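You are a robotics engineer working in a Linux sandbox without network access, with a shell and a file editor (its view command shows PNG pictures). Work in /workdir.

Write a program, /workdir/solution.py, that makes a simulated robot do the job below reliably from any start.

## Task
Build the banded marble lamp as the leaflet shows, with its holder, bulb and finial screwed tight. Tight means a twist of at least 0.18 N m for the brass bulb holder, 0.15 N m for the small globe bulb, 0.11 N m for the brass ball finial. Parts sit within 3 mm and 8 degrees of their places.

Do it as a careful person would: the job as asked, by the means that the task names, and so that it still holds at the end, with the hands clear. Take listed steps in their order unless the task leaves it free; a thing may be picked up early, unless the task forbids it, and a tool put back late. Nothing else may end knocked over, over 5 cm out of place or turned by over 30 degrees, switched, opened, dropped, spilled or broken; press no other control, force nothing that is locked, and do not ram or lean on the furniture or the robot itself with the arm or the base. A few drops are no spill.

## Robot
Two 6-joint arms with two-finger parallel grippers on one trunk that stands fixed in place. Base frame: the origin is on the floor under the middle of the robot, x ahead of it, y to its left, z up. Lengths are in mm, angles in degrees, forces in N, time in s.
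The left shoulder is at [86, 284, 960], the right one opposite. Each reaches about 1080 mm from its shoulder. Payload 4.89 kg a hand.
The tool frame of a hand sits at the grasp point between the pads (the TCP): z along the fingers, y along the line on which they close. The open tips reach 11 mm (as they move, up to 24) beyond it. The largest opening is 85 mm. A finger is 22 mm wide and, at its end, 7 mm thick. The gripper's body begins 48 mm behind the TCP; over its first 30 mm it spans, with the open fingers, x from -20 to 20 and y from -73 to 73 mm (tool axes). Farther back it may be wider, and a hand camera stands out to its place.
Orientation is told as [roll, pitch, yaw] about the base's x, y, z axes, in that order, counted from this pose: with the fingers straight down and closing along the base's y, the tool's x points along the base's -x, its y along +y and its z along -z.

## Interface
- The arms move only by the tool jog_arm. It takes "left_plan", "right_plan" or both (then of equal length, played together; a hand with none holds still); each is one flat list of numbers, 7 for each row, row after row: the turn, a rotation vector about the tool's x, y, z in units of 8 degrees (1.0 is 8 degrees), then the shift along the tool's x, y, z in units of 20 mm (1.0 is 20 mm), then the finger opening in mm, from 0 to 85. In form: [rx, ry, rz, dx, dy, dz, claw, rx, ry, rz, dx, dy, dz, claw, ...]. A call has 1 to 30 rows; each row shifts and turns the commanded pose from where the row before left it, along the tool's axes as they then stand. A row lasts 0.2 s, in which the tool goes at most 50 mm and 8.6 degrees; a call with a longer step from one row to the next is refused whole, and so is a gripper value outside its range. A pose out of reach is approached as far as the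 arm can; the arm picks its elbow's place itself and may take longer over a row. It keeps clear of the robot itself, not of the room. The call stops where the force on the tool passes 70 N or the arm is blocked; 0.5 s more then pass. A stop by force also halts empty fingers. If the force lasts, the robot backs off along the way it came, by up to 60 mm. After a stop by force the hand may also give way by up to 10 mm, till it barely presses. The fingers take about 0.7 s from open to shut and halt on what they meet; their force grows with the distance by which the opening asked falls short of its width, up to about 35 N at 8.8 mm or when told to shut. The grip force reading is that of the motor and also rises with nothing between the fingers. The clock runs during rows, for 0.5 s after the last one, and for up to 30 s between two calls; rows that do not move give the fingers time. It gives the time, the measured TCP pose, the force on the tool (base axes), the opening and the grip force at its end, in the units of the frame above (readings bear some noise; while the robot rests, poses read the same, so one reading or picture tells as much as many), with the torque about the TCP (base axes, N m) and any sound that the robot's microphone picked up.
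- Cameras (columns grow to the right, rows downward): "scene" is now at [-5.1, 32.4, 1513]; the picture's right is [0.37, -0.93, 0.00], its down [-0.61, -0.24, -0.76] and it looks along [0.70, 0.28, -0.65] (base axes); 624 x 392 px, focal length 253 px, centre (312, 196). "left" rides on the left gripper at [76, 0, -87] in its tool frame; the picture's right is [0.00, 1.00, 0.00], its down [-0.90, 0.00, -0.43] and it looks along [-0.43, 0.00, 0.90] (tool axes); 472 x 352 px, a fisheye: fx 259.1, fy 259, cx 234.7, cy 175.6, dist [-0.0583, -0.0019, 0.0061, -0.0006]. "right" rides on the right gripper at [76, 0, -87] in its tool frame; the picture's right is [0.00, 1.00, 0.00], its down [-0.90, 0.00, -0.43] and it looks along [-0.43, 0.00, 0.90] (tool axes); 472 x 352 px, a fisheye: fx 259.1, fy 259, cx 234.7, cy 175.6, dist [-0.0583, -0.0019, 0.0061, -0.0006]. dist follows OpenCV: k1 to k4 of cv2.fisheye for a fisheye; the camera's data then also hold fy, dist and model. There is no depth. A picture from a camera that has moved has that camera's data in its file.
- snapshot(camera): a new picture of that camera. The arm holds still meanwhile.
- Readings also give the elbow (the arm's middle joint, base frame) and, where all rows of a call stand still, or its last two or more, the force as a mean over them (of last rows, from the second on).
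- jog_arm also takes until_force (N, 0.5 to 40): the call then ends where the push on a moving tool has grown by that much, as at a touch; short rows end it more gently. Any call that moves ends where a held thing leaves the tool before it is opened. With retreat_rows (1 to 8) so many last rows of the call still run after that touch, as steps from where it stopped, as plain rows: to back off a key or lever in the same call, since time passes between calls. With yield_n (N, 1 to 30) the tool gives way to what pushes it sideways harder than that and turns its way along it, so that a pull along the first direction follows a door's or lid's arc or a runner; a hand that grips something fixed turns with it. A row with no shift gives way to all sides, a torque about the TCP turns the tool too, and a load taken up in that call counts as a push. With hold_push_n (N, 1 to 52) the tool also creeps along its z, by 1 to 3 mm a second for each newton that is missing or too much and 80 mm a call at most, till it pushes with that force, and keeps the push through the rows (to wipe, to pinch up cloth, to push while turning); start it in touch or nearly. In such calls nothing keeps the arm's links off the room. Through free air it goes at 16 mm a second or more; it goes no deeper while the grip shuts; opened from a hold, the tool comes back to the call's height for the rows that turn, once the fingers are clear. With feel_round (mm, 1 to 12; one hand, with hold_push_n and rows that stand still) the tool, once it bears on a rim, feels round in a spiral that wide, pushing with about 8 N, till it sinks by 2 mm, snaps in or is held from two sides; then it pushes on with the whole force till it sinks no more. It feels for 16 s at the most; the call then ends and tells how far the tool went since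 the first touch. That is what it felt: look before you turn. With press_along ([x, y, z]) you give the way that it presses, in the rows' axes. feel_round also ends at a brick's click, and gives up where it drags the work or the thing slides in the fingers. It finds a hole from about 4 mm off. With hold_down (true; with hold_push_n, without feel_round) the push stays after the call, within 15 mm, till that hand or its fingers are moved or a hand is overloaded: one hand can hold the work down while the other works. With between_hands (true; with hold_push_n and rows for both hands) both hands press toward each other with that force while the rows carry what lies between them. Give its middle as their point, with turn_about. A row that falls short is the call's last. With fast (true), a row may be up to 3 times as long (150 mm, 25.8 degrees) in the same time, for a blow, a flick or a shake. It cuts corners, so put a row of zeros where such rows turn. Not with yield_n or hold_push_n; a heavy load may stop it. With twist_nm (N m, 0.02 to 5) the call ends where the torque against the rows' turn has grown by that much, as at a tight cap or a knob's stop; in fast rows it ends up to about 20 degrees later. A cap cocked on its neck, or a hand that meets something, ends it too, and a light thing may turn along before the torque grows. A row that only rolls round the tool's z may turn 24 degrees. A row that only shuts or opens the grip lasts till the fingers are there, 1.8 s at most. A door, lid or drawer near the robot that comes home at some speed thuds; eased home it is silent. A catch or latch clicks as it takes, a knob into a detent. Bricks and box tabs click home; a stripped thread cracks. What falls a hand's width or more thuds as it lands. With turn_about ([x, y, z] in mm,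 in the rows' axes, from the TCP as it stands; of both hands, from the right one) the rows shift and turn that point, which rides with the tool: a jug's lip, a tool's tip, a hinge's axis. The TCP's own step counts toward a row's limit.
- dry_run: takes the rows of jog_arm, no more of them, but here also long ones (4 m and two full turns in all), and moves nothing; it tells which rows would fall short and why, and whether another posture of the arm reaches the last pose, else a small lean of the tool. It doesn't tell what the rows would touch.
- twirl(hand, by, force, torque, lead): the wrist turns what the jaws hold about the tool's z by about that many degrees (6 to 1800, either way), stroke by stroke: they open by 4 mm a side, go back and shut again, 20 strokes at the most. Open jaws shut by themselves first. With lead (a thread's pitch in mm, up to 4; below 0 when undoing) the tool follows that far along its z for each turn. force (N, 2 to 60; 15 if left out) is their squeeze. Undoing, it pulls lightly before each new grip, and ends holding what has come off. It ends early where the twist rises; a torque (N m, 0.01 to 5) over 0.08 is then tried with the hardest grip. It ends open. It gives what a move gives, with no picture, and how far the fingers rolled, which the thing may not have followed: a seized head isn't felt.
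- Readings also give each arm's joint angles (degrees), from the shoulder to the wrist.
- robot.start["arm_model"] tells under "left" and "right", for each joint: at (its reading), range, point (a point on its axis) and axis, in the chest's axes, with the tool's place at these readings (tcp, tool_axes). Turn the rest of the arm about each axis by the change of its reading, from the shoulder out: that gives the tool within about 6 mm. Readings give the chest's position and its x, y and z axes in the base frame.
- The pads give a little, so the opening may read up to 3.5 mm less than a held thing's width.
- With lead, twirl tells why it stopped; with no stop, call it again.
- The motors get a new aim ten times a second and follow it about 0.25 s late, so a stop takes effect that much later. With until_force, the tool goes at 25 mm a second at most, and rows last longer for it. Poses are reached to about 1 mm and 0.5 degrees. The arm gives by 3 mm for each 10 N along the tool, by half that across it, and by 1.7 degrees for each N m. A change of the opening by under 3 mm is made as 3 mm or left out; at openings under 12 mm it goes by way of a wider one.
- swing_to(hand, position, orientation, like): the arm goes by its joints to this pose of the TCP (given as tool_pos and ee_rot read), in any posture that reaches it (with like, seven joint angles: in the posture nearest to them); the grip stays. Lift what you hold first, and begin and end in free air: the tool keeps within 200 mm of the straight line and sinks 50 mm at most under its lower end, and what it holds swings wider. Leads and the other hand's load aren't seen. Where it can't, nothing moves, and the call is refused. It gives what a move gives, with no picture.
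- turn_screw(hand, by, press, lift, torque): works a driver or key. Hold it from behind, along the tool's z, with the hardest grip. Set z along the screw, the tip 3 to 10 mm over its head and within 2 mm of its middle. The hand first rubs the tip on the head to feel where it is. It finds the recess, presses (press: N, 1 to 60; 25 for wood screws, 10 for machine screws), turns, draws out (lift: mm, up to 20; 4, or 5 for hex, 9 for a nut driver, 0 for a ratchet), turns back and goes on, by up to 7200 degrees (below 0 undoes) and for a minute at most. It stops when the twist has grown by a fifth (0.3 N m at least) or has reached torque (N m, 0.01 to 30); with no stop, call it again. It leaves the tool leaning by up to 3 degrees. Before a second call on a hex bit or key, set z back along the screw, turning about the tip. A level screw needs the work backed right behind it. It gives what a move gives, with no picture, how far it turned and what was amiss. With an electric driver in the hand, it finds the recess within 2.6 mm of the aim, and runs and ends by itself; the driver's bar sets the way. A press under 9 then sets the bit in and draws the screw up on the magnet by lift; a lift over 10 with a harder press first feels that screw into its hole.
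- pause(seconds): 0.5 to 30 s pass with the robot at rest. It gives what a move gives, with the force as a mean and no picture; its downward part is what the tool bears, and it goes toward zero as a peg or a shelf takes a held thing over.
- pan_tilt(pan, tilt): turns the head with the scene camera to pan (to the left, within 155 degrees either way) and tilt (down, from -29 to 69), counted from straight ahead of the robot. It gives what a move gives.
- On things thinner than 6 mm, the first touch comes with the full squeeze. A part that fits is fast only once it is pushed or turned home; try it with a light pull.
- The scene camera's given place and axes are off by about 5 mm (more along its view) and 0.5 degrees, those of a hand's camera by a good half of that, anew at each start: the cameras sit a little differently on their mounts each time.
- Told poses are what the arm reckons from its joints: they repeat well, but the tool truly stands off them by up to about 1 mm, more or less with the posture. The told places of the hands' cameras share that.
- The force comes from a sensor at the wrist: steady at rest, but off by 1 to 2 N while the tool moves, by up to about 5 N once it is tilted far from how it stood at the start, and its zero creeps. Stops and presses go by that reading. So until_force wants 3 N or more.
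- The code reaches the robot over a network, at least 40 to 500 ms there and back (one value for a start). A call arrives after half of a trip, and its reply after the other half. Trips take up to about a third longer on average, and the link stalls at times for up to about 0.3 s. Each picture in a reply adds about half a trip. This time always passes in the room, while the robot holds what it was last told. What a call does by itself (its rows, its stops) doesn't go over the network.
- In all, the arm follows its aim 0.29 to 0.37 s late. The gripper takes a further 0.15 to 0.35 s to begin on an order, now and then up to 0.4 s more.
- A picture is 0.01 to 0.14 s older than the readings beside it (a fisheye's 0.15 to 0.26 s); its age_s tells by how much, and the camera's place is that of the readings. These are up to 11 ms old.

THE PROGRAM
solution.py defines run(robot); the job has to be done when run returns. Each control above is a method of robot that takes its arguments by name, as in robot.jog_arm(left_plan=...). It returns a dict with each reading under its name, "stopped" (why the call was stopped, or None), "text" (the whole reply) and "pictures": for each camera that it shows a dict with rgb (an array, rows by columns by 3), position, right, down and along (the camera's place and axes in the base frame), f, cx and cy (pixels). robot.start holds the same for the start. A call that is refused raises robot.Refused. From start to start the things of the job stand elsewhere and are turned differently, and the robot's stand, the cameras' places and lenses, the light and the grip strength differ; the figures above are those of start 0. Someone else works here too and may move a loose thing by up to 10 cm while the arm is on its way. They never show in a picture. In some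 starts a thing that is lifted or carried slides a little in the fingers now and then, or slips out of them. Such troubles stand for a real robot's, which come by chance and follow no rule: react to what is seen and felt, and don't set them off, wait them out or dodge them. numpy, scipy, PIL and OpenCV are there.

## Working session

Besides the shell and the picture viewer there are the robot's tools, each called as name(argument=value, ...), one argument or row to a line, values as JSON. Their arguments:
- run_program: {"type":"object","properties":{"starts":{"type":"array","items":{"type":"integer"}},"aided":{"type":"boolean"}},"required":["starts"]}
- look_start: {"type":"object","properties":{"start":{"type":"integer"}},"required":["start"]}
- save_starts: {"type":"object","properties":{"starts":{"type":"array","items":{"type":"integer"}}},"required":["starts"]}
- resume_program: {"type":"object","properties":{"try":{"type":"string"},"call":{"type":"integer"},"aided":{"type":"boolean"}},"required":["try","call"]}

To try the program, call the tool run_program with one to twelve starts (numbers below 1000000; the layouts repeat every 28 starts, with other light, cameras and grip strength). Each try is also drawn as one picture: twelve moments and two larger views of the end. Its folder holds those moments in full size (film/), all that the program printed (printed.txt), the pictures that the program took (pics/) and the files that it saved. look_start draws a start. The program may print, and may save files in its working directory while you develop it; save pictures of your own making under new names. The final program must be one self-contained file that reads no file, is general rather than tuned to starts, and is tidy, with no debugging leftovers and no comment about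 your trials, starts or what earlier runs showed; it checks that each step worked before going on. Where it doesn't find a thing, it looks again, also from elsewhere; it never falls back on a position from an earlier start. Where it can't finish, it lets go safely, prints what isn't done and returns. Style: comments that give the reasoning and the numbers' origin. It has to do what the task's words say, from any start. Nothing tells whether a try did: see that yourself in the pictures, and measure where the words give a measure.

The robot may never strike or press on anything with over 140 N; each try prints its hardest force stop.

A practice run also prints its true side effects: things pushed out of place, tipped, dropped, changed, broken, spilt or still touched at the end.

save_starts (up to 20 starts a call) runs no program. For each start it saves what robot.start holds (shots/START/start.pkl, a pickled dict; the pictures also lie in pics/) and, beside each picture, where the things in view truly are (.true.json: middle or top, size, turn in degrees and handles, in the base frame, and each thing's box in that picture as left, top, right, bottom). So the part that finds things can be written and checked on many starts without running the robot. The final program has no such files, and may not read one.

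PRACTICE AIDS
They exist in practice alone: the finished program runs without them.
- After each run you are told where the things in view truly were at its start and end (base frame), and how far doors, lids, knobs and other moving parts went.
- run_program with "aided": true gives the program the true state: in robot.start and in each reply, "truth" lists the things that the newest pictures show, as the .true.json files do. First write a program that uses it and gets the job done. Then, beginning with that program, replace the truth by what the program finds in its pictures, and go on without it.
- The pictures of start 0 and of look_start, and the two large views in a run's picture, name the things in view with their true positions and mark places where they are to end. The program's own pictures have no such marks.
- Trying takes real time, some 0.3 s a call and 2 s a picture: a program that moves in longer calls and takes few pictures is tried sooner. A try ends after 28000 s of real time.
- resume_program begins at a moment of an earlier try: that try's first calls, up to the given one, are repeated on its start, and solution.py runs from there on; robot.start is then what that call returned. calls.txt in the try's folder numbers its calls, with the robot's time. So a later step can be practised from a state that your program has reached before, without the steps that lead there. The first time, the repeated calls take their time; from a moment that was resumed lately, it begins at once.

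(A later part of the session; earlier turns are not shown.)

```bash
cd /workdir; cat src/30_cam.py src/40_find.py
```

```text
# ======================================================================================
# The gripper's shape, for sight lines and for clearance. It is a parallel linkage, so
# the fingertips advance as it shuts.
# ======================================================================================

PAD_HALF, PAD_LENGTH = 11.0, 37.5
CAMERA = pose((76.3, 0, -86.6), turn(Y, -25.48) @ turn(UP, 90))  # as told, in the tool frame


def fingertip(opening):
    """How far the tips reach beyond the TCP (measured by touching the bench)."""
    return float(np.interp(opening, [0, 12, 30, 43, 56, 70, 85], [24.4, 24.5, 23.8, 22.6, 20.1, 16.5, 11.3]))


def slab(half_x, outline):
    """Corners of a (y, z) outline drawn out along the tool's x."""
    return np.array([(x, y, z) for x in (-half_x, half_x) for y, z in outline], float)


def bar(a, b, radius):
    """Outline of a link between two pivots."""
    return [np.add(end, radius * d[:2]) for end in (a, b) for d in circle(6)]


def finger_parts(opening):
    """Corners of each finger's pad, its back, its knuckle and its two links."""
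    w, tip = opening / 2, fingertip(opening)
    root = tip - PAD_LENGTH
    inner, outer = (w + 7.7, tip - 44.5), (w + 25.7, tip - 51)
    crank = np.interp(opening, [0, 43, 85], [55, 61, 62]), np.interp(opening, [0, 43, 85], [-63, -74, -87])
    parts = [slab(PAD_HALF, [(w, tip), (w + 7, tip), (w + 7, root), (w, root)]),
             slab(7.5, [(w + 7, tip - 6), (w + 11.5, tip - 8), (w + 14, root - 4), (w + 7, root - 4)]),
             slab(7.5, bar(inner, outer, 7.5)),
             slab(19.5, bar(inner, (13.2, -77), 6.5)),
             slab(13.5, bar(outer, crank, 7.5))]
    return parts + [corners * [1, -1, 1] for corners in parts]


PALM = slab(20.0, [(-20, -48), (20, -48), (42, -78), (42, -102), (-42, -102), (-42, -78)])


@functools.cache
def gripper(opening):
    return [Solid(corners) for corners in finger_parts(opening) + [PALM]]


# ======================================================================================
# Pictures from the hand cameras
# ======================================================================================

EDGE_SLOPE = 7.0  # grey levels per pixel that make half an edge; grain gives about 2


class Mount:
    """How a camera truly sits against its told pose, and its true focal length against the told one."""

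    def __init__(self):
        self.error = np.zeros(7)  # shift, turn vector (camera axes) and zoom in per cent
        self.T = np.eye(4)

    def correct(self, step):
        self.error = self.error + step
        self.T = pose(self.error[:3], turn(self.error[3:6], 1))


class View:
    """One picture, with the tool's pose and opening when it was taken."""

    def __init__(self, picture, side, tool, opening, mount):
        self.side, self.tool, self.opening = side, tool, opening
        self.mount = mount  # shared by all views of this camera, and refined in place
        self.focal = np.array([picture['f'], picture['fy']])
        self.centre = np.array([picture['cx'], picture['cy']])
        self.dist = np.asarray(picture['dist'])
        self.rgb = picture['rgb']
        self.size = np.array(self.rgb.shape[1::-1])
        # Brightness and two colour differences. Colour counts more, because it marks the
        # parts' outlines on the green bench while shadows and highlights change brightness.
        mix = np.array([[0.3, 0.4, 0.3], [2.0, -2.0, 0.0], [0.0, 0.9, -0.9]], np.float32)
        self.image = cv2.GaussianBlur(self.rgb.astype(np.float32) @ mix.T, (0, 0), 0.7)
        self.hand = gripper(round(opening))

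    @property
    def T(self):
        return self.tool @ CAMERA @ self.mount.T

    def project(self, points, T=None):
        """Pixels of base-frame points, by OpenCV's fisheye model."""
        T = self.T if T is None else T
        p = (points - T[:3, 3]) @ T[:3, :3]
        off = np.sqrt(p[..., 0] ** 2 + p[..., 1] ** 2) + 1e-9
        theta = np.minimum(np.arctan2(off, p[..., 2]), 1.5)
        k, t2 = self.dist, theta * theta
        scale = theta * (1 + t2 * (k[0] + t2 * (k[1] + t2 * (k[2] + t2 * k[3])))) / off
        return p[..., :2] * scale[..., None] * self.focal * (1 + self.mount.error[6] / 100) + self.centre

    def within(self, pixels, border=3):
        """Inside the frame and inside the lens's image circle (265 px)."""
        radius = np.sqrt(((pixels - self.centre) ** 2).sum(-1))
        return (pixels > border).all(-1) & (pixels < self.size - 1 - border).all(-1) & (radius < 262 - border)

    def sample(self, image, pixels):
        flat = pixels.reshape(len(pixels), -1, 2).astype(np.float32)
        values = cv2.remap(image, flat, None, cv2.INTER_LINEAR, borderMode=cv2.BORDER_REPLICATE)
        return values.reshape(pixels.shape[:-1] + image.shape[2:])

    def open(self):
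        """Mask of the pixels that show the room, not the gripper or the lens's dark corners."""
        hand = np.zeros(self.rgb.shape[:2], np.uint8)
        for solid in self.hand:
            cv2.fillConvexPoly(hand, cv2.convexHull(self.project(place(self.tool, solid.corners)).astype(np.int32)), 1)
        pixels = np.stack(np.meshgrid(*map(np.arange, self.size)), -1)
        return ((cv2.dilate(hand, np.ones((13, 13))) == 0) & self.within(pixels)).astype(np.uint8)

    def green(self):
        """1 where a pixel shows the bench, lit or shaded, and 0 elsewhere."""
        rgb = cv2.GaussianBlur(self.rgb.astype(np.float32), (0, 0), 0.8)
        tint = (rgb[..., 1] - rgb[..., 0]) / (rgb[..., 1] + rgb[..., 0] + 20)
        # Each picture has its own colour cast, so the bench in it sets the scale.
        bench = np.median(np.r_[tint[(tint > 0.05) & (rgb[..., 1] > 60)], 0.09])
        return np.clip((tint / np.float32(bench) - 0.35) / 0.3, 0, 1)

    def behind_hand(self, points, grow):
        hidden = np.zeros(len(points), bool)
        near = np.flatnonzero(self.sample(self.open, self.project(points)) == 0) if len(points) else ()
        if len(near):
            to_tool = inverse(self.tool)
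            points, eye = place(to_tool, points[near]), place(to_tool, self.T[:3, 3])
            hidden[near] = np.any([solid.hides(points, eye, grow) for solid in self.hand], axis=0)
        return hidden

    def behind(self, points, things):
        eye, hidden = self.T[:3, 3], np.zeros(len(points), bool)
        rays = unit(points - eye)
        for thing in things:
            to_it = thing.middle - eye
            near = np.flatnonzero(rays @ to_it > np.sqrt(max(to_it @ to_it - thing.shape.radius ** 2, 0)))
            if len(near):
                local = inverse(thing.T)
                for solid in thing.shape.solids:
                    hidden[near] |= solid.hides(place(local, points[near]), place(local, eye), 1.0)
        return hidden

    def contour(self, thing, others=()):
        """The thing's visible contour: base-frame points and their tangents."""
        eye = place(inverse(thing.T), self.T[:3, 3])
        points, tangents = thing.shape.contours(eye)
        keep = self.within(self.project(place(thing.T, points)))
        points, tangents = points[keep], tangents[keep]
        keep = np.ones(len(points), bool)
        if len(thing.shape.solids) > 1:
            for solid in thing.shape.opaque:
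                keep &= ~solid.hides(points, eye, -0.4)
        points, tangents = place(thing.T, points[keep]), tangents[keep] @ thing.T[:3, :3].T
        keep = ~self.behind_hand(points, 0.8) & ~self.behind(points, [t for t in others if t is not thing])
        return points[keep], tangents[keep]

    def edges(self, points, tangents, reach, half=EDGE_SLOPE):
        """Look across the contour for the nearest strong edge, up to reach pixels away.

        Returns the pixels found, the contour's outward normals there and each edge's strength (0 to 1).
        """
        pixels = self.project(points)
        along = unit(self.project(points + 0.5 * tangents) - pixels)
        normals = along[:, ::-1] * [1, -1]
        steps = np.arange(-np.ceil(reach) - 1.5, np.ceil(reach) + 1.6, 0.5)
        grid = (pixels[:, None, None] + steps[:, None, None] * normals[:, None, None]
                + np.array([-1.2, 0, 1.2])[:, None] * along[:, None, None])
        profile = self.sample(self.image, grid).mean(2)
        slope = np.sqrt(((profile[:, 2:] - profile[:, :-2]) ** 2).sum(-1))
        left, middle, right, steps = slope[:, :-2], slope[:, 1:-1], slope[:, 2:], steps[2:-2]
        strength = middle ** 2 / (middle ** 2 + half ** 2)
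        merit = strength * ((middle >= left) & (middle >= right)) * np.exp(-(steps / reach) ** 2)
        if reach > 2:
            # No part is green: an edge with bench just outside it outranks highlights, shadows and the far side.
            green = self.sample(self.green, grid[:, :, 1])
            inside, outside = np.pad(green, ((0, 0), (1, 0)), 'edge')[:, :-5], np.pad(green, ((0, 0), (0, 1)), 'edge')[:, 5:]
            merit *= (1 - 0.7 * inside) * (1 + 1.5 * outside * (1 - inside))
        best = np.arange(len(points)), merit.argmax(1)
        bend = np.minimum(left[best] - 2 * middle[best] + right[best], -1e-6)
        offset = steps[best[1]] + 0.25 * np.clip((left[best] - right[best]) / bend, -1, 1)
        return pixels + offset[:, None] * normals, normals, strength[best] * (merit[best] > 0)


# ======================================================================================
# Fitting shapes to pictures
# ======================================================================================

# How far a pose may be off, as spreads of its shift and its turn about the base axes.
RESTING = (20, 20, 0.02, 0.02, 0.02, 20)  # on a known level: only x, y and yaw are open
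FREE = (20, 20, 10, 15, 15, 20)


def edge_equations(view, points, targets, normals):
    """Distances (px) from projected points to their edges, and their gradients in the base frame."""
    T = view.T
    pixels = view.project(points[:, None] + np.vstack([np.zeros(3), 0.1 * np.eye(3)]), T)
    slopes = ((pixels[:, 1:] - pixels[:, :1]) * normals[:, None]).sum(-1) / 0.1
    return ((targets - pixels[:, 0]) * normals).sum(-1), slopes


def twist_rows(points, slopes, about):
    return np.hstack([slopes, np.radians(cross(points - about, slopes))])


def fit(group, views, others=(), spread=RESTING, reaches=(5, 3, 2, 1.2), frame=None):
    """Move things as one body till their contours lie on the pictures' edges (robust Gauss-Newton).

    The spread holds along the axes and about the origin of frame; by default these are the
    base axes and the first thing's middle.
    """
    frame = pose(group[0].middle) if frame is None else frame
    axes = np.kron(np.eye(2), frame[:3, :3])
    prior, moved = axes @ np.diag(1 / np.square(spread, dtype=float)) @ axes.T, np.zeros(6)
    for reach in reaches:
        found = []
        for view, thing in itertools.product(views, group):
            points, tangents = view.contour(thing, others)
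            if len(points):
                found.append((view, thing, place(inverse(thing.T), points), *view.edges(points, tangents, reach)))
        for _ in range(2):
            H, g, about = prior.copy(), -prior @ moved, frame[:3, 3] + moved[:3]
            for view, thing, local, targets, normals, strength in found:
                points = place(thing.T, local)
                miss, slopes = edge_equations(view, points, targets, normals)
                rows = twist_rows(points, slopes, about)
                weight = strength / (1 + (2 * miss / reach) ** 2) ** 2
                H += (rows.T * weight) @ rows
                g += rows.T @ (weight * miss)
            step = np.linalg.solve(H, g)
            moved += step
            for thing in group:
                thing.T = shifted(turned(thing.T, turn(step[3:], 1), about), step[:3])
    return support(group, views, others)


def support(group, views, others=()):
    """The share of the visible contour that lies on an edge, or None if too little of it is in view."""
    marks = [np.zeros(0)]
    for view, thing in itertools.product(views, group):
        points, tangents = view.contour(thing, others)
        if len(points):
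            # The shapes are good to 0.8 mm, which close up is more than the pixel that the edges are good to.
            slack = np.clip(0.8 * view.focal[0] / np.linalg.norm(points - view.T[:3, 3], axis=1), 1, 2)
            targets, _, strength = view.edges(points, tangents, min(2, 1.5 * slack.mean()))
            marks.append(strength * np.exp(-0.5 * ((targets - view.project(points)) ** 2).sum(-1) / slack ** 2))
    marks = np.concatenate(marks)
    return marks.mean() if len(marks) >= 12 else None


def pad_outline():
    """The front edges of the wide-open pads in the tool frame, where a true camera shows them."""
    near, far, inner, outer, tip = 10.0, -9.0, 42.1, 49.9, 9.5
    ends = [((near, inner + 1.5, tip), (near, outer - 0.5, tip)),
            ((near - 2, inner, tip), (far + 2, inner, tip)),
            ((far, inner, tip - 2), (far, inner, tip - 28)),
            ((near, outer, tip - 2), (near, outer, tip - 8))]
    samples = np.array([np.r_[p, unit(np.subtract(b, a))] for a, b in ends for p in line(a, b, 1.5)])
    samples = np.vstack([samples, samples * [1, -1, 1, 1, -1, 1]])
    return samples[:, :3], samples[:, 3:]


MOUNT_SPREAD = (3, 3, 3, 0.3, 0.3, 0.3, 0.4)


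def calibrate(things, views, reaches=(5, 3, 2, 1.5)):
    """Fit the things and both cameras' mounts together.

    The things fix the mounts at bench distance; the pads, whose place is known, fix them close up.
    """
    mounts = list({id(view.mount): view.mount for view in views}.values())
    first = 6 * len(things)
    spread = np.concatenate([RESTING if thing.level else FREE for thing in things] + [MOUNT_SPREAD] * len(mounts))
    pads = pad_outline()
    for reach in reaches:
        found = []
        for view in views:
            for i, thing in enumerate(things):
                if np.linalg.norm(view.T[:3, 3] - thing.middle) < 520:
                    points, tangents = view.contour(thing, things)
                    if len(points):
                        found.append((view, i, place(inverse(thing.T), points), reach, *view.edges(points, tangents, reach)))
            if view.opening > 84:
                points, tangents = place(view.tool, pads[0]), pads[1] @ view.tool[:3, :3].T
                found.append((view, None, points, 2.5 * reach, *view.edges(points, tangents, 2.5 * reach, 60)))
        for _ in range(2):
            H = np.diag(1 / spread ** 2)
            g = -H @ np.concatenate([np.zeros(first)] + [mount.error for mount in mounts])
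            for view, i, points, scale, targets, normals, strength in found:
                T = view.T
                points = points if i is None else place(things[i].T, points)
                miss, slopes = edge_equations(view, points, targets, normals)
                rows = np.column_stack([-twist_rows(place(inverse(T), points), slopes @ T[:3, :3], 0),
                                        ((targets - view.centre) * normals).sum(-1) / 100])
                index = first + 7 * mounts.index(view.mount) + np.arange(7)
                if i is not None:
                    rows, index = np.hstack([twist_rows(points, slopes, things[i].middle), rows]), np.r_[6 * i + np.arange(6), index]
                weight = strength / (1 + (2 * miss / scale) ** 2) ** 2
                H[np.ix_(index, index)] += (rows.T * weight) @ rows
                g[index] += rows.T @ (weight * miss)
            step = np.linalg.solve(H, g)
            for thing, change in zip(things, step[:first].reshape(-1, 6)):
                thing.T = shifted(turned(thing.T, turn(change[3:], 1), thing.middle), change[:3])
            for mount, change in zip(mounts, step[first:].reshape(-1, 7)):
                mount.correct(change)


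# ======================================================================================
# Finding things: all views are laid over each other on level planes above the bench.
# An edge adds up only on the plane at its true height.
# ======================================================================================

CELL, LEVEL = 2.5, 4.0  # grid pitch across and between the planes
GRID_LOW, GRID_SIZE = np.array([500.0, -520.0]), (288, 592)  # what the two arms can reach of the bench


def cell_of(points):
    return np.round((np.asarray(points)[..., :2] - GRID_LOW) / CELL).astype(int)


def disc(radius):
    return cv2.getStructuringElement(cv2.MORPH_ELLIPSE, (2 * int(radius / CELL) + 1,) * 2)


class Ground:
    def __init__(self, views):
        self.views, self.levels = views, {}
        seen, green = np.zeros((2,) + GRID_SIZE, np.float32)
        for view, (pixels, weight) in zip(views, self.laid(6.0)):
            seen += weight
            green += weight * view.sample(view.green, pixels)
        # A cell is bare if a third of its views show green: the others may be looking past a thing.
        self.bare = (green > 0.17 * seen + 0.05).astype(np.uint8)
        self.bench = np.zeros(GRID_SIZE, np.uint8)
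        count, labels, stats, _ = cv2.connectedComponentsWithStats(cv2.erode(self.bare, disc(5)))
        if count > 1:
            largest = (labels == 1 + stats[1:, cv2.CC_STAT_AREA].argmax()).astype(np.uint8)
            cv2.fillConvexPoly(self.bench, cv2.convexHull(cv2.findNonZero(largest)), 1)

    def laid(self, height):
        """For each view: the pixel of every cell on this plane, and how much that view counts there."""
        axes = [low + CELL * (4 * np.arange(n // 4) + 1.5) for low, n in zip(GRID_LOW, GRID_SIZE)]
        points = np.stack(np.meshgrid(*axes, [TABLE + height], indexing='ij'), -1)[:, :, 0]
        for view in self.views:
            nearness = np.minimum(400 / np.linalg.norm(points - view.T[:3, 3], axis=-1), 1) ** 3
            pixels, nearness = (cv2.resize(a.astype(np.float32), GRID_SIZE[::-1]) for a in (view.project(points), nearness))
            yield pixels, nearness * cv2.remap(view.open, pixels, None, cv2.INTER_NEAREST)

    def edges(self, level):
        """Mean edge on a plane: its size is the strength, its phase twice the normal's angle."""
        if level not in self.levels:
            total, seen = np.zeros(GRID_SIZE + (2,), np.float32), np.full(GRID_SIZE, 0.3, np.float32)
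            channels = np.ones((1, 3), np.float32)
            for view, (pixels, weight) in zip(self.views, self.laid(level * LEVEL)):
                image = view.sample(view.image, pixels)
                gx, gy = (cv2.Sobel(image, -1, *order, scale=1 / 8) for order in ((0, 1), (1, 0)))
                xx, yy, xy = (cv2.transform(a * b, channels) for a, b in ((gx, gx), (gy, gy), (gx, gy)))
                share = weight / (xx + yy + EDGE_SLOPE ** 2)
                total[..., 0] += share * (xx - yy)
                total[..., 1] += share * 2 * xy
                seen += weight
            self.levels[level] = (total / seen[..., None]).view(np.complex64).ravel()
        return self.levels[level]

    def covered(self, but=()):
        """Cells of the bench that are not bare, leaving out the footprints of some things."""
        cells = cv2.dilate(1 - self.bare, disc(8)) & self.bench
        for thing in but:
            cv2.fillConvexPoly(cells, cv2.convexHull(cell_of(place(thing.T, thing.shape.corners))[:, ::-1].astype(np.int32)), 0)
        return cells

    def match(self, shape, T, cells):
        """How well the shape's outline from above lies on edges, with its middle over each cell."""
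        points, tangents = shape.contours(place(inverse(T), 5000 * UP))
        points, tangents = place(T, points), tangents @ T[:3, :3].T
        # Steep lines belong to no plane, and the planes are only kept for low things and rims.
        keep = (abs(tangents[:, 2]) < 0.7) & ((points[:, 2] < TABLE + 62) | (abs(tangents[:, 2]) < 0.05))
        keep = np.flatnonzero(keep)[::max(1, keep.sum() // 40)]
        offsets = np.round(points[keep, :2] / CELL).astype(int) @ [GRID_SIZE[1], 1]
        phases = -np.exp(-2j * np.arctan2(tangents[keep, 1], tangents[keep, 0])).astype(np.complex64)
        # Each direction counts alike, so that a long board is also placed by its short ends.
        weights = 1 / (np.maximum(np.outer(phases, phases.conj()).real, 0) ** 2).sum(1)
        phases *= weights / weights.sum()
        levels = np.round((points[keep, 2] - TABLE) / LEVEL).astype(int)
        total = np.zeros(len(cells), np.complex64)
        for offset, phase, level in zip(offsets, phases, levels):
            total += self.edges(level).take(cells + offset, mode='clip') * phase
        score, inside = total.real.copy(), place(T, shape.core)
        inside = inside[inside[:, 2] < TABLE + 50][:8 if shape.radius < 60 else None]
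        if len(inside) and len(shape.opaque) == len(shape.solids):
            offsets = np.round(inside[:, :2] / CELL).astype(int) @ [GRID_SIZE[1], 1]
            score -= 0.7 * self.bare.take(cells + offsets[:, None], mode='clip').mean(0)
        return score

    def guesses(self, kind, rests, mask, count):
        """The best distinct poses for a kind of thing, its middle somewhere on the mask."""
        shape, cells, found = SHAPES[kind], np.flatnonzero(mask), []
        for rest in rests if len(cells) else ():
            # Yaw steps move the outline's far ends by about two cells.
            reach = np.linalg.norm(place(rest.T, shape.corners)[:, :2], axis=1).max()
            for yaw in np.arange(0, rest.period, np.degrees(2.2 * CELL / reach)):
                T = turned(rest.T, turn(UP, yaw), np.zeros(3))
                score = self.match(shape, T, cells)
                for _ in range(min(count, 4)):
                    best = score.argmax()
                    at = np.divmod(cells[best], GRID_SIZE[1])
                    found.append((score[best], shifted(T, np.r_[GRID_LOW + CELL * np.array(at), 0]), rest))
                    score[(abs(cells // GRID_SIZE[1] - at[0]) < 7) & (abs(cells % GRID_SIZE[1] - at[1]) < 7)] = -1
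        kept = []
        for score, T, rest in sorted(found, key=lambda f: -f[0]):
            guess = Thing(kind, T, rest.level)
            if all(np.linalg.norm(guess.middle - other.middle) > 12 or np.trace(T[:3, :3].T @ other.T[:3, :3]) < 2.5
                   for other in kept):
                guess.score = score
                kept.append(guess)
                if len(kept) == count:
                    break
        return kept


class Rest:
    """A way of lying: which way in the thing is up, on what height, and after what yaw it repeats."""

    def __init__(self, kind, up, period, height=0.0, level=True):
        shape, R = SHAPES[kind], align(up, UP)
        lowest = (shape.corners @ R.T)[:, 2].min()
        self.T = pose(np.r_[-(R @ shape.middle)[:2], TABLE + height - lowest], R)
        self.period, self.level = period, level  # level: it lies flat on a known height


def tipped(degrees, toward=X):
    return turn(cross(UP, toward), degrees) @ UP


def leaning(kind, directions, angles=(12, 23, 34)):
    return [Rest(kind, tipped(a, toward), 360, level=False) for toward in directions for a in angles]


# How far a part's axis is from plumb when it lies on its side; tapers make this differ from 90 degrees.
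ON_ITS_SIDE = {'holder': 90, 'finial': 83, 'bulb': 78, 'short block': 104, 'tall block': 82}

# How things are expected to lie, and then how else they may lie, as after a fall.
USUAL_RESTS = {
    'leaflet': [Rest('leaflet', UP, 360)],
    'peg board': [Rest('peg board', UP, 180)],
    'stand': [Rest('stand', UP, 360)],
    'foot': [Rest('foot', UP, 90)],
    'shade': [Rest('shade', UP, 1)],
    'short block': [Rest('short block', UP, 90)],
    'tall block': [Rest('tall block', UP, 90)],
    'thin block': [Rest('thin block', UP, 90)],
    'band': [Rest('band', UP, 90, height) for height in (PEG_SEAT, 0)],
    'saddle': [Rest('saddle', UP, 180), Rest('saddle', UP, 180, 11, level=False)] + leaning('saddle', (X, Y)),
    'holder': [Rest('holder', X, 180)],
    'bulb': [Rest('bulb', tipped(a), 360, level=a == 78) for a in (78, 95, 114)],
    'finial': [Rest('finial', tipped(83), 360)],
}
ODD_RESTS = {
    'saddle': [Rest('saddle', UP, 180, BOARD, level=False)] + leaning('saddle', (X, Y)),
    'bulb': [Rest('bulb', tipped(a), 360, level=False) for a in (95, 114)],
}


def best_views(thing, views, count=5):
    """The views that show most of the thing, and show it largest."""
    core, worth = place(thing.T, thing.shape.core), {}
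    for view in views:
        share = (view.within(view.project(core)) & ~view.behind_hand(core, 2)).mean()
        if share > 0.25:
            worth[view] = share / np.linalg.norm(view.T[:3, 3] - thing.middle)
    return sorted(worth, key=worth.get, reverse=True)[:count]


def looks(thing, views, others=()):
    """Over the thing's visible area: the share of bench green, and how yellow it is."""
    green, yellow = [], []
    for view in views:
        points = place(thing.T, thing.shape.core)
        points = points[view.within(view.project(points))]
        points = points[~view.behind_hand(points, 2) & ~view.behind(points, [t for t in others if t is not thing])]
        if len(points):
            pixels = view.project(points)
            red, _, blue = view.sample(view.rgb, pixels).astype(float).T
            green += list(view.sample(view.green, pixels))
            yellow += list((red - blue) / (red + blue + 20))
    return (np.mean(green), np.mean(yellow)) if green else (0.0, 0.0)


MARBLE = ('short block', 'tall block', 'thin block', 'bulb')
LEAST_YELLOW = {'band': 0.12, 'holder': 0.15, 'finial': 0.15, 'saddle': 0.05}  # flat brass may glare white
LARGE = ('leaflet', 'peg board', 'stand', 'foot', 'shade')
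KIT = LARGE + ('harp', 'short block', 'tall block', 'thin block', 'thin block', 'band', 'band', 'band', 'saddle', 'holder', 'bulb', 'finial')
TRUSTED = 0.42  # right poses score 0.5 to 0.85; wrong ones that nothing else rules out stay under 0.4


def merit(thing, views, others):
    """Edge support, less what speaks against it: bench showing through, or the wrong colour."""
    share = support([thing], views, others)
    if share is None:
        return None
    green, yellow = looks(thing, views, others)
    if thing.kind in ('shade', 'harp'):  # the bench shows through these anyway
        return share
    off_colour = yellow - 0.08 if thing.kind in MARBLE else LEAST_YELLOW.get(thing.kind, -1) - yellow
    return share - 1.5 * max(green - 0.04, 0) - 3 * max(off_colour, 0)


def settle(thing, views, others):
    """Fit a loose thing to the views and score it."""
    views = best_views(thing, views)
    if thing.kind == 'shade':
        turn_spokes(thing, views[:2], others)
    fit([thing], views, others, RESTING if thing.level else FREE)
    thing.score = merit(thing, views, others)
    return thing.score


def turn_spokes(shade, views, others):
    trials = [Thing('shade', shade.T @ pose(R=turn(UP, yaw))) for yaw in range(0, 120, 5)]
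    others = [thing for thing in others if thing is not shade]
    shade.T = max(trials, key=lambda trial: support([trial], views, others) or 0).T


def overlap(a, b):
    """How deep two things reach into each other."""
    if np.linalg.norm(a.middle - b.middle) > a.shape.radius + b.shape.radius:
        return -np.inf
    return max(-q.shape.distance(place(inverse(q.T) @ p.T, np.vstack([p.shape.skin, p.shape.core]))).min()
               for p, q in ((a, b), (b, a)))


def of_kind(things, kind):
    return [thing for thing in things if thing.kind == kind]


def missing(things):
    kinds = list(KIT)
    for thing in things:
        if thing.kind in kinds:
            kinds.remove(thing.kind)
    return kinds


def search(ground, things, kinds, rests):
    """Add to things those of the kinds that the views show, the surest first."""
    guesses = []
    for kind in dict.fromkeys(kinds):
        # Bands and the saddle may lie on something flat, and the saddle may cover a thin block.
        shared = {'band': ('peg board',), 'saddle': ('peg board', 'stand', 'thin block'), 'thin block': ('saddle',)}
        mask = ground.covered([thing for thing in things if thing.kind not in shared.get(kind, ())])
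        if kind in ('leaflet', 'shade'):  # their middles may show bench, or lie beyond it
            mask = cv2.dilate(mask, disc(70))
            mask[::2] = mask[:, ::2] = 0
        guesses += ground.guesses(kind, rests.get(kind, ()), mask, 3 if kind in LARGE else 2 + 2 * kinds.count(kind))
    guesses = [guess for guess in guesses if settle(guess, ground.views, things) is not None]
    for guess in sorted(guesses, key=lambda g: -g.score - 0.05 * g.level):
        if guess.kind in missing(things) and all(overlap(guess, thing) < 3.5 for thing in things):
            # Scored again, since what was accepted meanwhile may hide a part of it.
            if (settle(guess, ground.views, things) or 0) > TRUSTED:
                things.append(guess)


def take_stock(ground, things):
    """Look for whatever of the kit is not among things."""
    for kind in LARGE:
        if kind in missing(things):
            search(ground, things, [kind], USUAL_RESTS)
    for stand in of_kind(things, 'stand') if 'harp' in missing(things) else ():
        harp = Thing('harp', stand.T @ pose((SOCKET_X, 0, STAND_SEAT)), level=False)
        if (settle(harp, ground.views, things) or 0) > TRUSTED:
            things.append(harp)
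    # Each round leaves less bench unexplained, and so fewer false leads for the next.
    for _ in range(3):
        search(ground, things, [kind for kind in missing(things) if kind not in LARGE], USUAL_RESTS)
```

```bash
cd /workdir; cat src/50_reach.py src/60_arm.py
```

```text
# ======================================================================================
# Reach and clearance. The link lengths are those of robot.start["arm_model"]; the right
# arm is the left one mirrored.
# ======================================================================================

SIDES = ('left', 'right')
SHOULDER_AT = np.array([60.0, 420.0, 960.0])
UPPER_ARM, FOREARM, WRIST_ASIDE, WRIST_AHEAD, HAND = 425.0, 392.0, 134.0, 100.0, 242.0
# Inside the told ranges by a few degrees, and away from a stretched elbow or a straight wrist.
JOINTS_LOW = np.array([-120, -85, 16, -60, 22, -171])
JOINTS_HIGH = np.array([120, 105, 155, 265, 158, 171])
MIRROR = {'left': np.eye(4), 'right': np.diag([1.0, -1, 1, 1])}


def shoulder(side):
    return place(MIRROR[side], SHOULDER_AT)


def joints(side, T):
    """Joint angles for a tool pose, elbow up, or None if the arm cannot take it."""
    T = MIRROR[side] @ T @ MIRROR[side]
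    x, z = T[:3, 0], T[:3, 2]
    wrist = T[:3, 3] - HAND * z - SHOULDER_AT
    out = np.hypot(wrist[0], wrist[1])
    if out < 2 * WRIST_ASIDE:
        return None
    swing = bearing(wrist) + np.degrees(np.arcsin(WRIST_ASIDE / out))
    ahead = heading(swing)
    lean = np.arctan2(-z @ ahead, -z[2])
    link = np.cos(lean) * ahead - np.sin(lean) * UP
    wrist = wrist - WRIST_AHEAD * link
    a, b = wrist @ ahead, wrist[2]
    cosine = (a * a + b * b - UPPER_ARM ** 2 - FOREARM ** 2) / (2 * UPPER_ARM * FOREARM)
    if abs(cosine) > 1:
        return None
    bend = np.arccos(cosine)
    lift = np.arctan2(a, b) - np.arctan2(FOREARM * np.sin(bend), UPPER_ARM + FOREARM * cosine)
    sway = np.arccos(np.clip(-z @ heading(swing + 90), -1, 1))
    q = np.r_[-swing, np.degrees([lift, bend, lift + bend - lean, sway, np.arctan2(x @ cross(z, link), -x @ link)])]
    return q if (q >= JOINTS_LOW).all() and (q <= JOINTS_HIGH).all() else None


def posture(side, q):
    """The tool's pose at these joint angles, and the arm's axis from the elbow to the gripper."""
    ahead, aside = heading(-q[0]), heading(90 - q[0])
    lift, bend, back, sway, roll = np.radians(q[1:])
    lean = lift + bend - back
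    link = np.cos(lean) * ahead - np.sin(lean) * UP
    z = -np.sin(sway) * (np.sin(lean) * ahead + np.cos(lean) * UP) - np.cos(sway) * aside
    x = np.sin(roll) * cross(z, link) - np.cos(roll) * link
    elbow = SHOULDER_AT + UPPER_ARM * (np.sin(lift) * ahead + np.cos(lift) * UP)
    forearm_end = elbow + FOREARM * (np.sin(lift + bend) * ahead + np.cos(lift + bend) * UP)
    first = forearm_end - WRIST_ASIDE * aside
    second = first + WRIST_AHEAD * link
    T = pose(second + HAND * z, np.column_stack([x, cross(z, x), z]))
    # Each wrist housing juts out beyond its joint.
    bones = np.array([(elbow, forearm_end), (forearm_end + 10 * aside, first), (first - 15 * link, second),
                      (second - 20 * z, second + 105 * z)])
    spine = bones[:, :1] + np.linspace(0, 1, 9)[:, None] * (bones[:, 1:] - bones[:, :1])
    return MIRROR[side] @ T @ MIRROR[side], place(MIRROR[side], spine.reshape(-1, 3))


def strain(q):
    """A cost for reaching far across, and for nearing a stretch, a straight wrist or the end of the roll."""
    return max(0, q[0] - 30) / 6 + max(0, 40 - q[2]) / 12 + max(0, abs(q[4] - 90) - 45) / 15 + max(0, abs(q[5]) - 155) / 15


def hand_down(yaw=0.0, pitch=0.0, roll=0.0):
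    """The tool's axes for an orientation as the robot tells it."""
    return turn(UP, yaw) @ turn(Y, pitch) @ turn(X, roll) @ np.diag([-1, 1, -1])


def spine_of(side, q):
    """Points along the arm and the hand."""
    T, spine = posture(side, q)
    return np.vstack([spine, place(T, [(0, 0, -80), (0, 0, -20), (60, 0, -100)])])


# One arm works at a time. The other waits short of the bench, about where the arms start.
OTHER = {'left': 'right', 'right': 'left'}
PARK = {side: pose(place(MIRROR[side], (500, 500, 1100)), hand_down()) for side in SIDES}
PARKED = {side: spine_of(side, joints(side, PARK[side])) for side in SIDES}


def box(low, high):
    return np.array(list(itertools.product(*zip(low, high))), float)


ARM_RADIUS = 52.0  # the wrist housings' 42 mm and a margin


class Hand:
    """The whole hand at one opening. Parts farther from the fingertips get more margin."""

    def __init__(self, opening):
        body = np.vstack([39 * circle(12) + z * UP for z in (-92, -150)])
        bulk = [body, box((-60, -22, -125), (-30, 22, -82)), box((66, -14, -118), (99, 14, -82)),
                box((30, -12, -130), (90, 12, -110))]
        solids = gripper(opening) + [Solid(corners) for corners in bulk]
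        margins = [0, 0, 1, 2, 2] * 2 + [2] + [3] * len(bulk)
        most = max(len(solid.planes) for solid in solids)
        self.planes = np.array([np.resize(solid.planes, (most, 4)) - [0, 0, 0, margin] for solid, margin in zip(solids, margins)])
        self.corners = np.vstack([solid.corners for solid in solids])
        self.margins = np.concatenate([[margin] * len(solid.corners) for solid, margin in zip(solids, margins)])

    def distance(self, points):
        points = points[(abs(points - [15, 0, -60]) < [115, 110, 120]).all(1)]
        if not len(points):
            return 30.0
        return (self.planes[..., :3] @ points.T + self.planes[..., 3:]).max(1).min()


hand_at = functools.cache(Hand)


def bench_gap(T, opening):
    hand = hand_at(round(opening))
    return (place(T, hand.corners)[:, 2] - hand.margins).min() - TABLE


def hand_gap(T, opening, things):
    """The room between the hand and the nearest thing, counted up to 30 mm."""
    hand = hand_at(round(opening))
    corners, centre, gap = place(T, hand.corners), place(T, (15, 0, -60)), 30.0
    for thing in things:
        if np.linalg.norm(thing.middle - centre) < thing.shape.radius + 140:
            near = np.linalg.norm(corners - thing.middle, axis=1) < thing.shape.radius + 15
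            if near.any():
                gap = min(gap, (thing.shape.distance(place(inverse(thing.T), corners[near])) - hand.margins[near]).min())
            gap = min(gap, hand.distance(place(inverse(T) @ thing.T, thing.shape.skin)))
    return gap


def arm_gap(spine, things):
    over_bench = spine[spine[:, 0] > GRID_LOW[0]]
    gap = over_bench[:, 2].min(initial=np.inf) - TABLE
    for thing in things:
        near = spine[np.linalg.norm(spine - thing.middle, axis=1) < thing.shape.radius + ARM_RADIUS + 15]
        if len(near):
            near = place(inverse(thing.T), near)
            # Wide faces have no skin points, and planes alone misjudge corners: ask both.
            gap = min(gap, cdist(near, thing.shape.skin).min(), 1.4 * thing.shape.distance(near).min())
    return gap - ARM_RADIUS


def load_gap(load, things):
    """The room between a carried thing and the others."""
    return min([30.0] + [-overlap(load, thing) for thing in things])


def free(side, T, opening, things, margin):
    """Whether the arm reaches the pose and everything of it stays that far from the things."""
    q = joints(side, T)
    if q is None or bench_gap(T, opening) < 0.5 or hand_gap(T, opening, things) < margin:
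        return False
    spine = posture(side, q)[1]
    return arm_gap(spine, things) >= 0 and cdist(spine, PARKED[OTHER[side]]).min() > 165


def between(a, b, step=np.inf, degrees=np.inf):
    """Poses on the straight way from a to b, b included, no farther apart than given."""
    by, spin = b[:3, 3] - a[:3, 3], turn_vector(b[:3, :3] @ a[:3, :3].T)
    n = int(max(1, np.ceil(np.linalg.norm(by) / step), np.ceil(np.linalg.norm(spin) / degrees)))
    return [pose(a[:3, 3] + by * k / n, turn(spin, k / n) @ a[:3, :3]) for k in range(1, n + 1)]


def raised(side, T, height):
    """The pose lifted to a height, drawn toward the shoulder as far as the reach demands."""
    inward = unit((shoulder(side) - T[:3, 3]) * [1, 1, 0])
    for pull in range(0, 260, 20):
        higher = shifted(T, max(0, height - T[2, 3]) * UP + pull * inward)
        if joints(side, higher) is not None:
            return higher
    return None


def sweep(side, a, b):
    """Poses from a to b with the joints turning evenly, so that the roll never passes its stop."""
    qa, qb = joints(side, a), joints(side, b)
    n = int(max(1, np.ceil(abs(qb - qa).max() / 8), np.ceil(np.linalg.norm(b[:3, 3] - a[:3, 3]) / 32)))
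    poses = []
    for t in np.arange(1, n + 1) / n:
        T = posture(side, qa + t * (qb - qa))[0]
        straight = pose(a[:3, 3] + t * (b[:3, 3] - a[:3, 3]), T[:3, :3])
        poses.append(straight if joints(side, straight) is not None else T)
    return poses


def route(side, start, goal, opening, things, other_spine, load=None):
    """A way through free air: up, across at the lowest height that clears everything, and down.

    load is the carried thing's kind and its pose in the tool frame.
    """
    def room(T):
        q = joints(side, T)
        if q is None:
            return -np.inf
        spine = posture(side, q)[1]
        gap = min(bench_gap(T, opening), hand_gap(T, opening, things), arm_gap(spine, things) + 10,
                  cdist(spine, other_spine).min() - 130)
        if load is not None:
            carried = Thing(load[0], T @ load[1])
            gap = min(gap, load_gap(carried, things), place(carried.T, carried.shape.corners)[:, 2].min() - TABLE)
        return gap

    ends = [(T[:3, 3], room(T)) for T in (start, goal)]

    def passes(poses):
        # 15 mm cover the arm's sway and the survey's errors; near its ends a way need be no better than they are.
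        return all(room(T) >= min([15.0] + [gap - 2 + 0.1 * np.linalg.norm(T[:3, 3] - p) for p, gap in ends
                                            if np.isfinite(gap)]) for T in poses[1::2] + poses[::2])

    lowest = min(start[2, 3], goal[2, 3])
    for height in np.r_[lowest, np.arange(max(start[2, 3], goal[2, 3]), 1290, 35)]:
        up, over = raised(side, start, height), raised(side, goal, height)
        if up is not None and over is not None:
            # Each leg ends with a pose twice, so that the arm, which lags, does not cut the corner.
            poses = between(start, up, 20) + [up] + sweep(side, up, over) + [over] + between(over, goal, 20)
            if passes(poses):
                return poses
    return None


# ======================================================================================
# Moving the arms
# ======================================================================================

class Trouble(Exception):
    """Something did not go as planned; the robot takes stock and tries the step anew."""


class Link:
    """The robot's controls and its latest readings."""

    def __init__(self, robot):
        self.robot, self.reading = robot, robot.start

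    def call(self, control, **arguments):
        try:
            self.reading = getattr(self.robot, control)(**arguments)
        except self.robot.Refused as refusal:
            raise Trouble(f'{control} was refused: {refusal}') from None
        return self.reading['stopped']


ROW_SHIFT, ROW_TURN = 48.0, 8.3  # just under a row's limits
TOUCH = 5.0  # N: clear of the force sensor's 1 to 2 N of error while moving


class Arm:
    def __init__(self, link, side):
        self.link, self.side, self.mount = link, side, Mount()
        self.opening = min(85.0, self.width)  # as asked
        self.held, self.in_hand = None, None  # the carried thing, and its pose in the tool frame

    @property
    def tool(self):
        reading = self.link.reading
        return pose(reading[self.side + '_tool_pos'], hand_down(*reading[self.side + '_ee_rot'][::-1]))

    @property
    def width(self):
        return self.link.reading[self.side + '_grip_width']

    @property
    def force(self):
        return np.array(self.link.reading[self.side + '_contact_force'])

    @property
    def spine(self):
        return spine_of(self.side, np.delete(self.link.reading[self.side + '_joint angles'], 2))

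    def play(self, rows, **options):
        """Run rows of [turn in degrees, shift in mm]; returns why they were stopped, if they were."""
        for first in range(0, len(rows), 30):
            plan = [float(v) for row in rows[first:first + 30] for v in (*row[:3] / 8, *row[3:] / 20, self.opening)]
            stopped = self.link.call('jog_arm', **{self.side + '_plan': plan}, **options)
            if self.held is not None:
                self.held.T = self.tool @ self.in_hand
            if stopped:
                return stopped
        return None

    def rows(self, poses, step, degrees):
        """Rows through the poses, from where the tool is measured to be."""
        rows, at = [], self.tool
        for goal in poses:
            for T in between(at, goal, step, degrees):
                change, at = inverse(at) @ T, T
                rows.append(np.r_[turn_vector(change[:3, :3]), change[:3, 3]])
        return rows

    def follow(self, poses, step=ROW_SHIFT, rest=1):
        """Move through free air; rest is the number of still rows at the end, for the arm to settle."""
        stopped = self.play(self.rows(poses, step, ROW_TURN) + [np.zeros(6)] * rest)
        if stopped:
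            raise Trouble(f'the {self.side} arm was stopped: {stopped}')

    def feel(self, T, force=TOUCH, step=5.0):
        """Move straight and slowly till something is touched; returns how far short of T it ended."""
        way = unit(T[:3, 3] - self.tool[:3, 3])
        stopped = self.play(self.rows([T], step, 2.0), until_force=force)
        if stopped and 'as much as was asked' not in stopped:
            raise Trouble(f'the {self.side} arm was stopped: {stopped}')
        return (T[:3, 3] - self.tool[:3, 3]) @ way

    def feel_round(self, push=8.0):
        """Search in a spiral with the held part, pressing straight down, till it sinks."""
        self.play([np.zeros(6)] * 3, hold_push_n=push, feel_round=3, press_along=list(-self.tool[2, :3]))

    def fingers(self, opening):
        self.opening = opening
        self.play([np.zeros(6)] * 3)

    def look(self):
        picture = self.link.robot.snapshot(camera=self.side)['pictures'][self.side]
        return View(picture, self.side, self.tool, self.width, self.mount)
```

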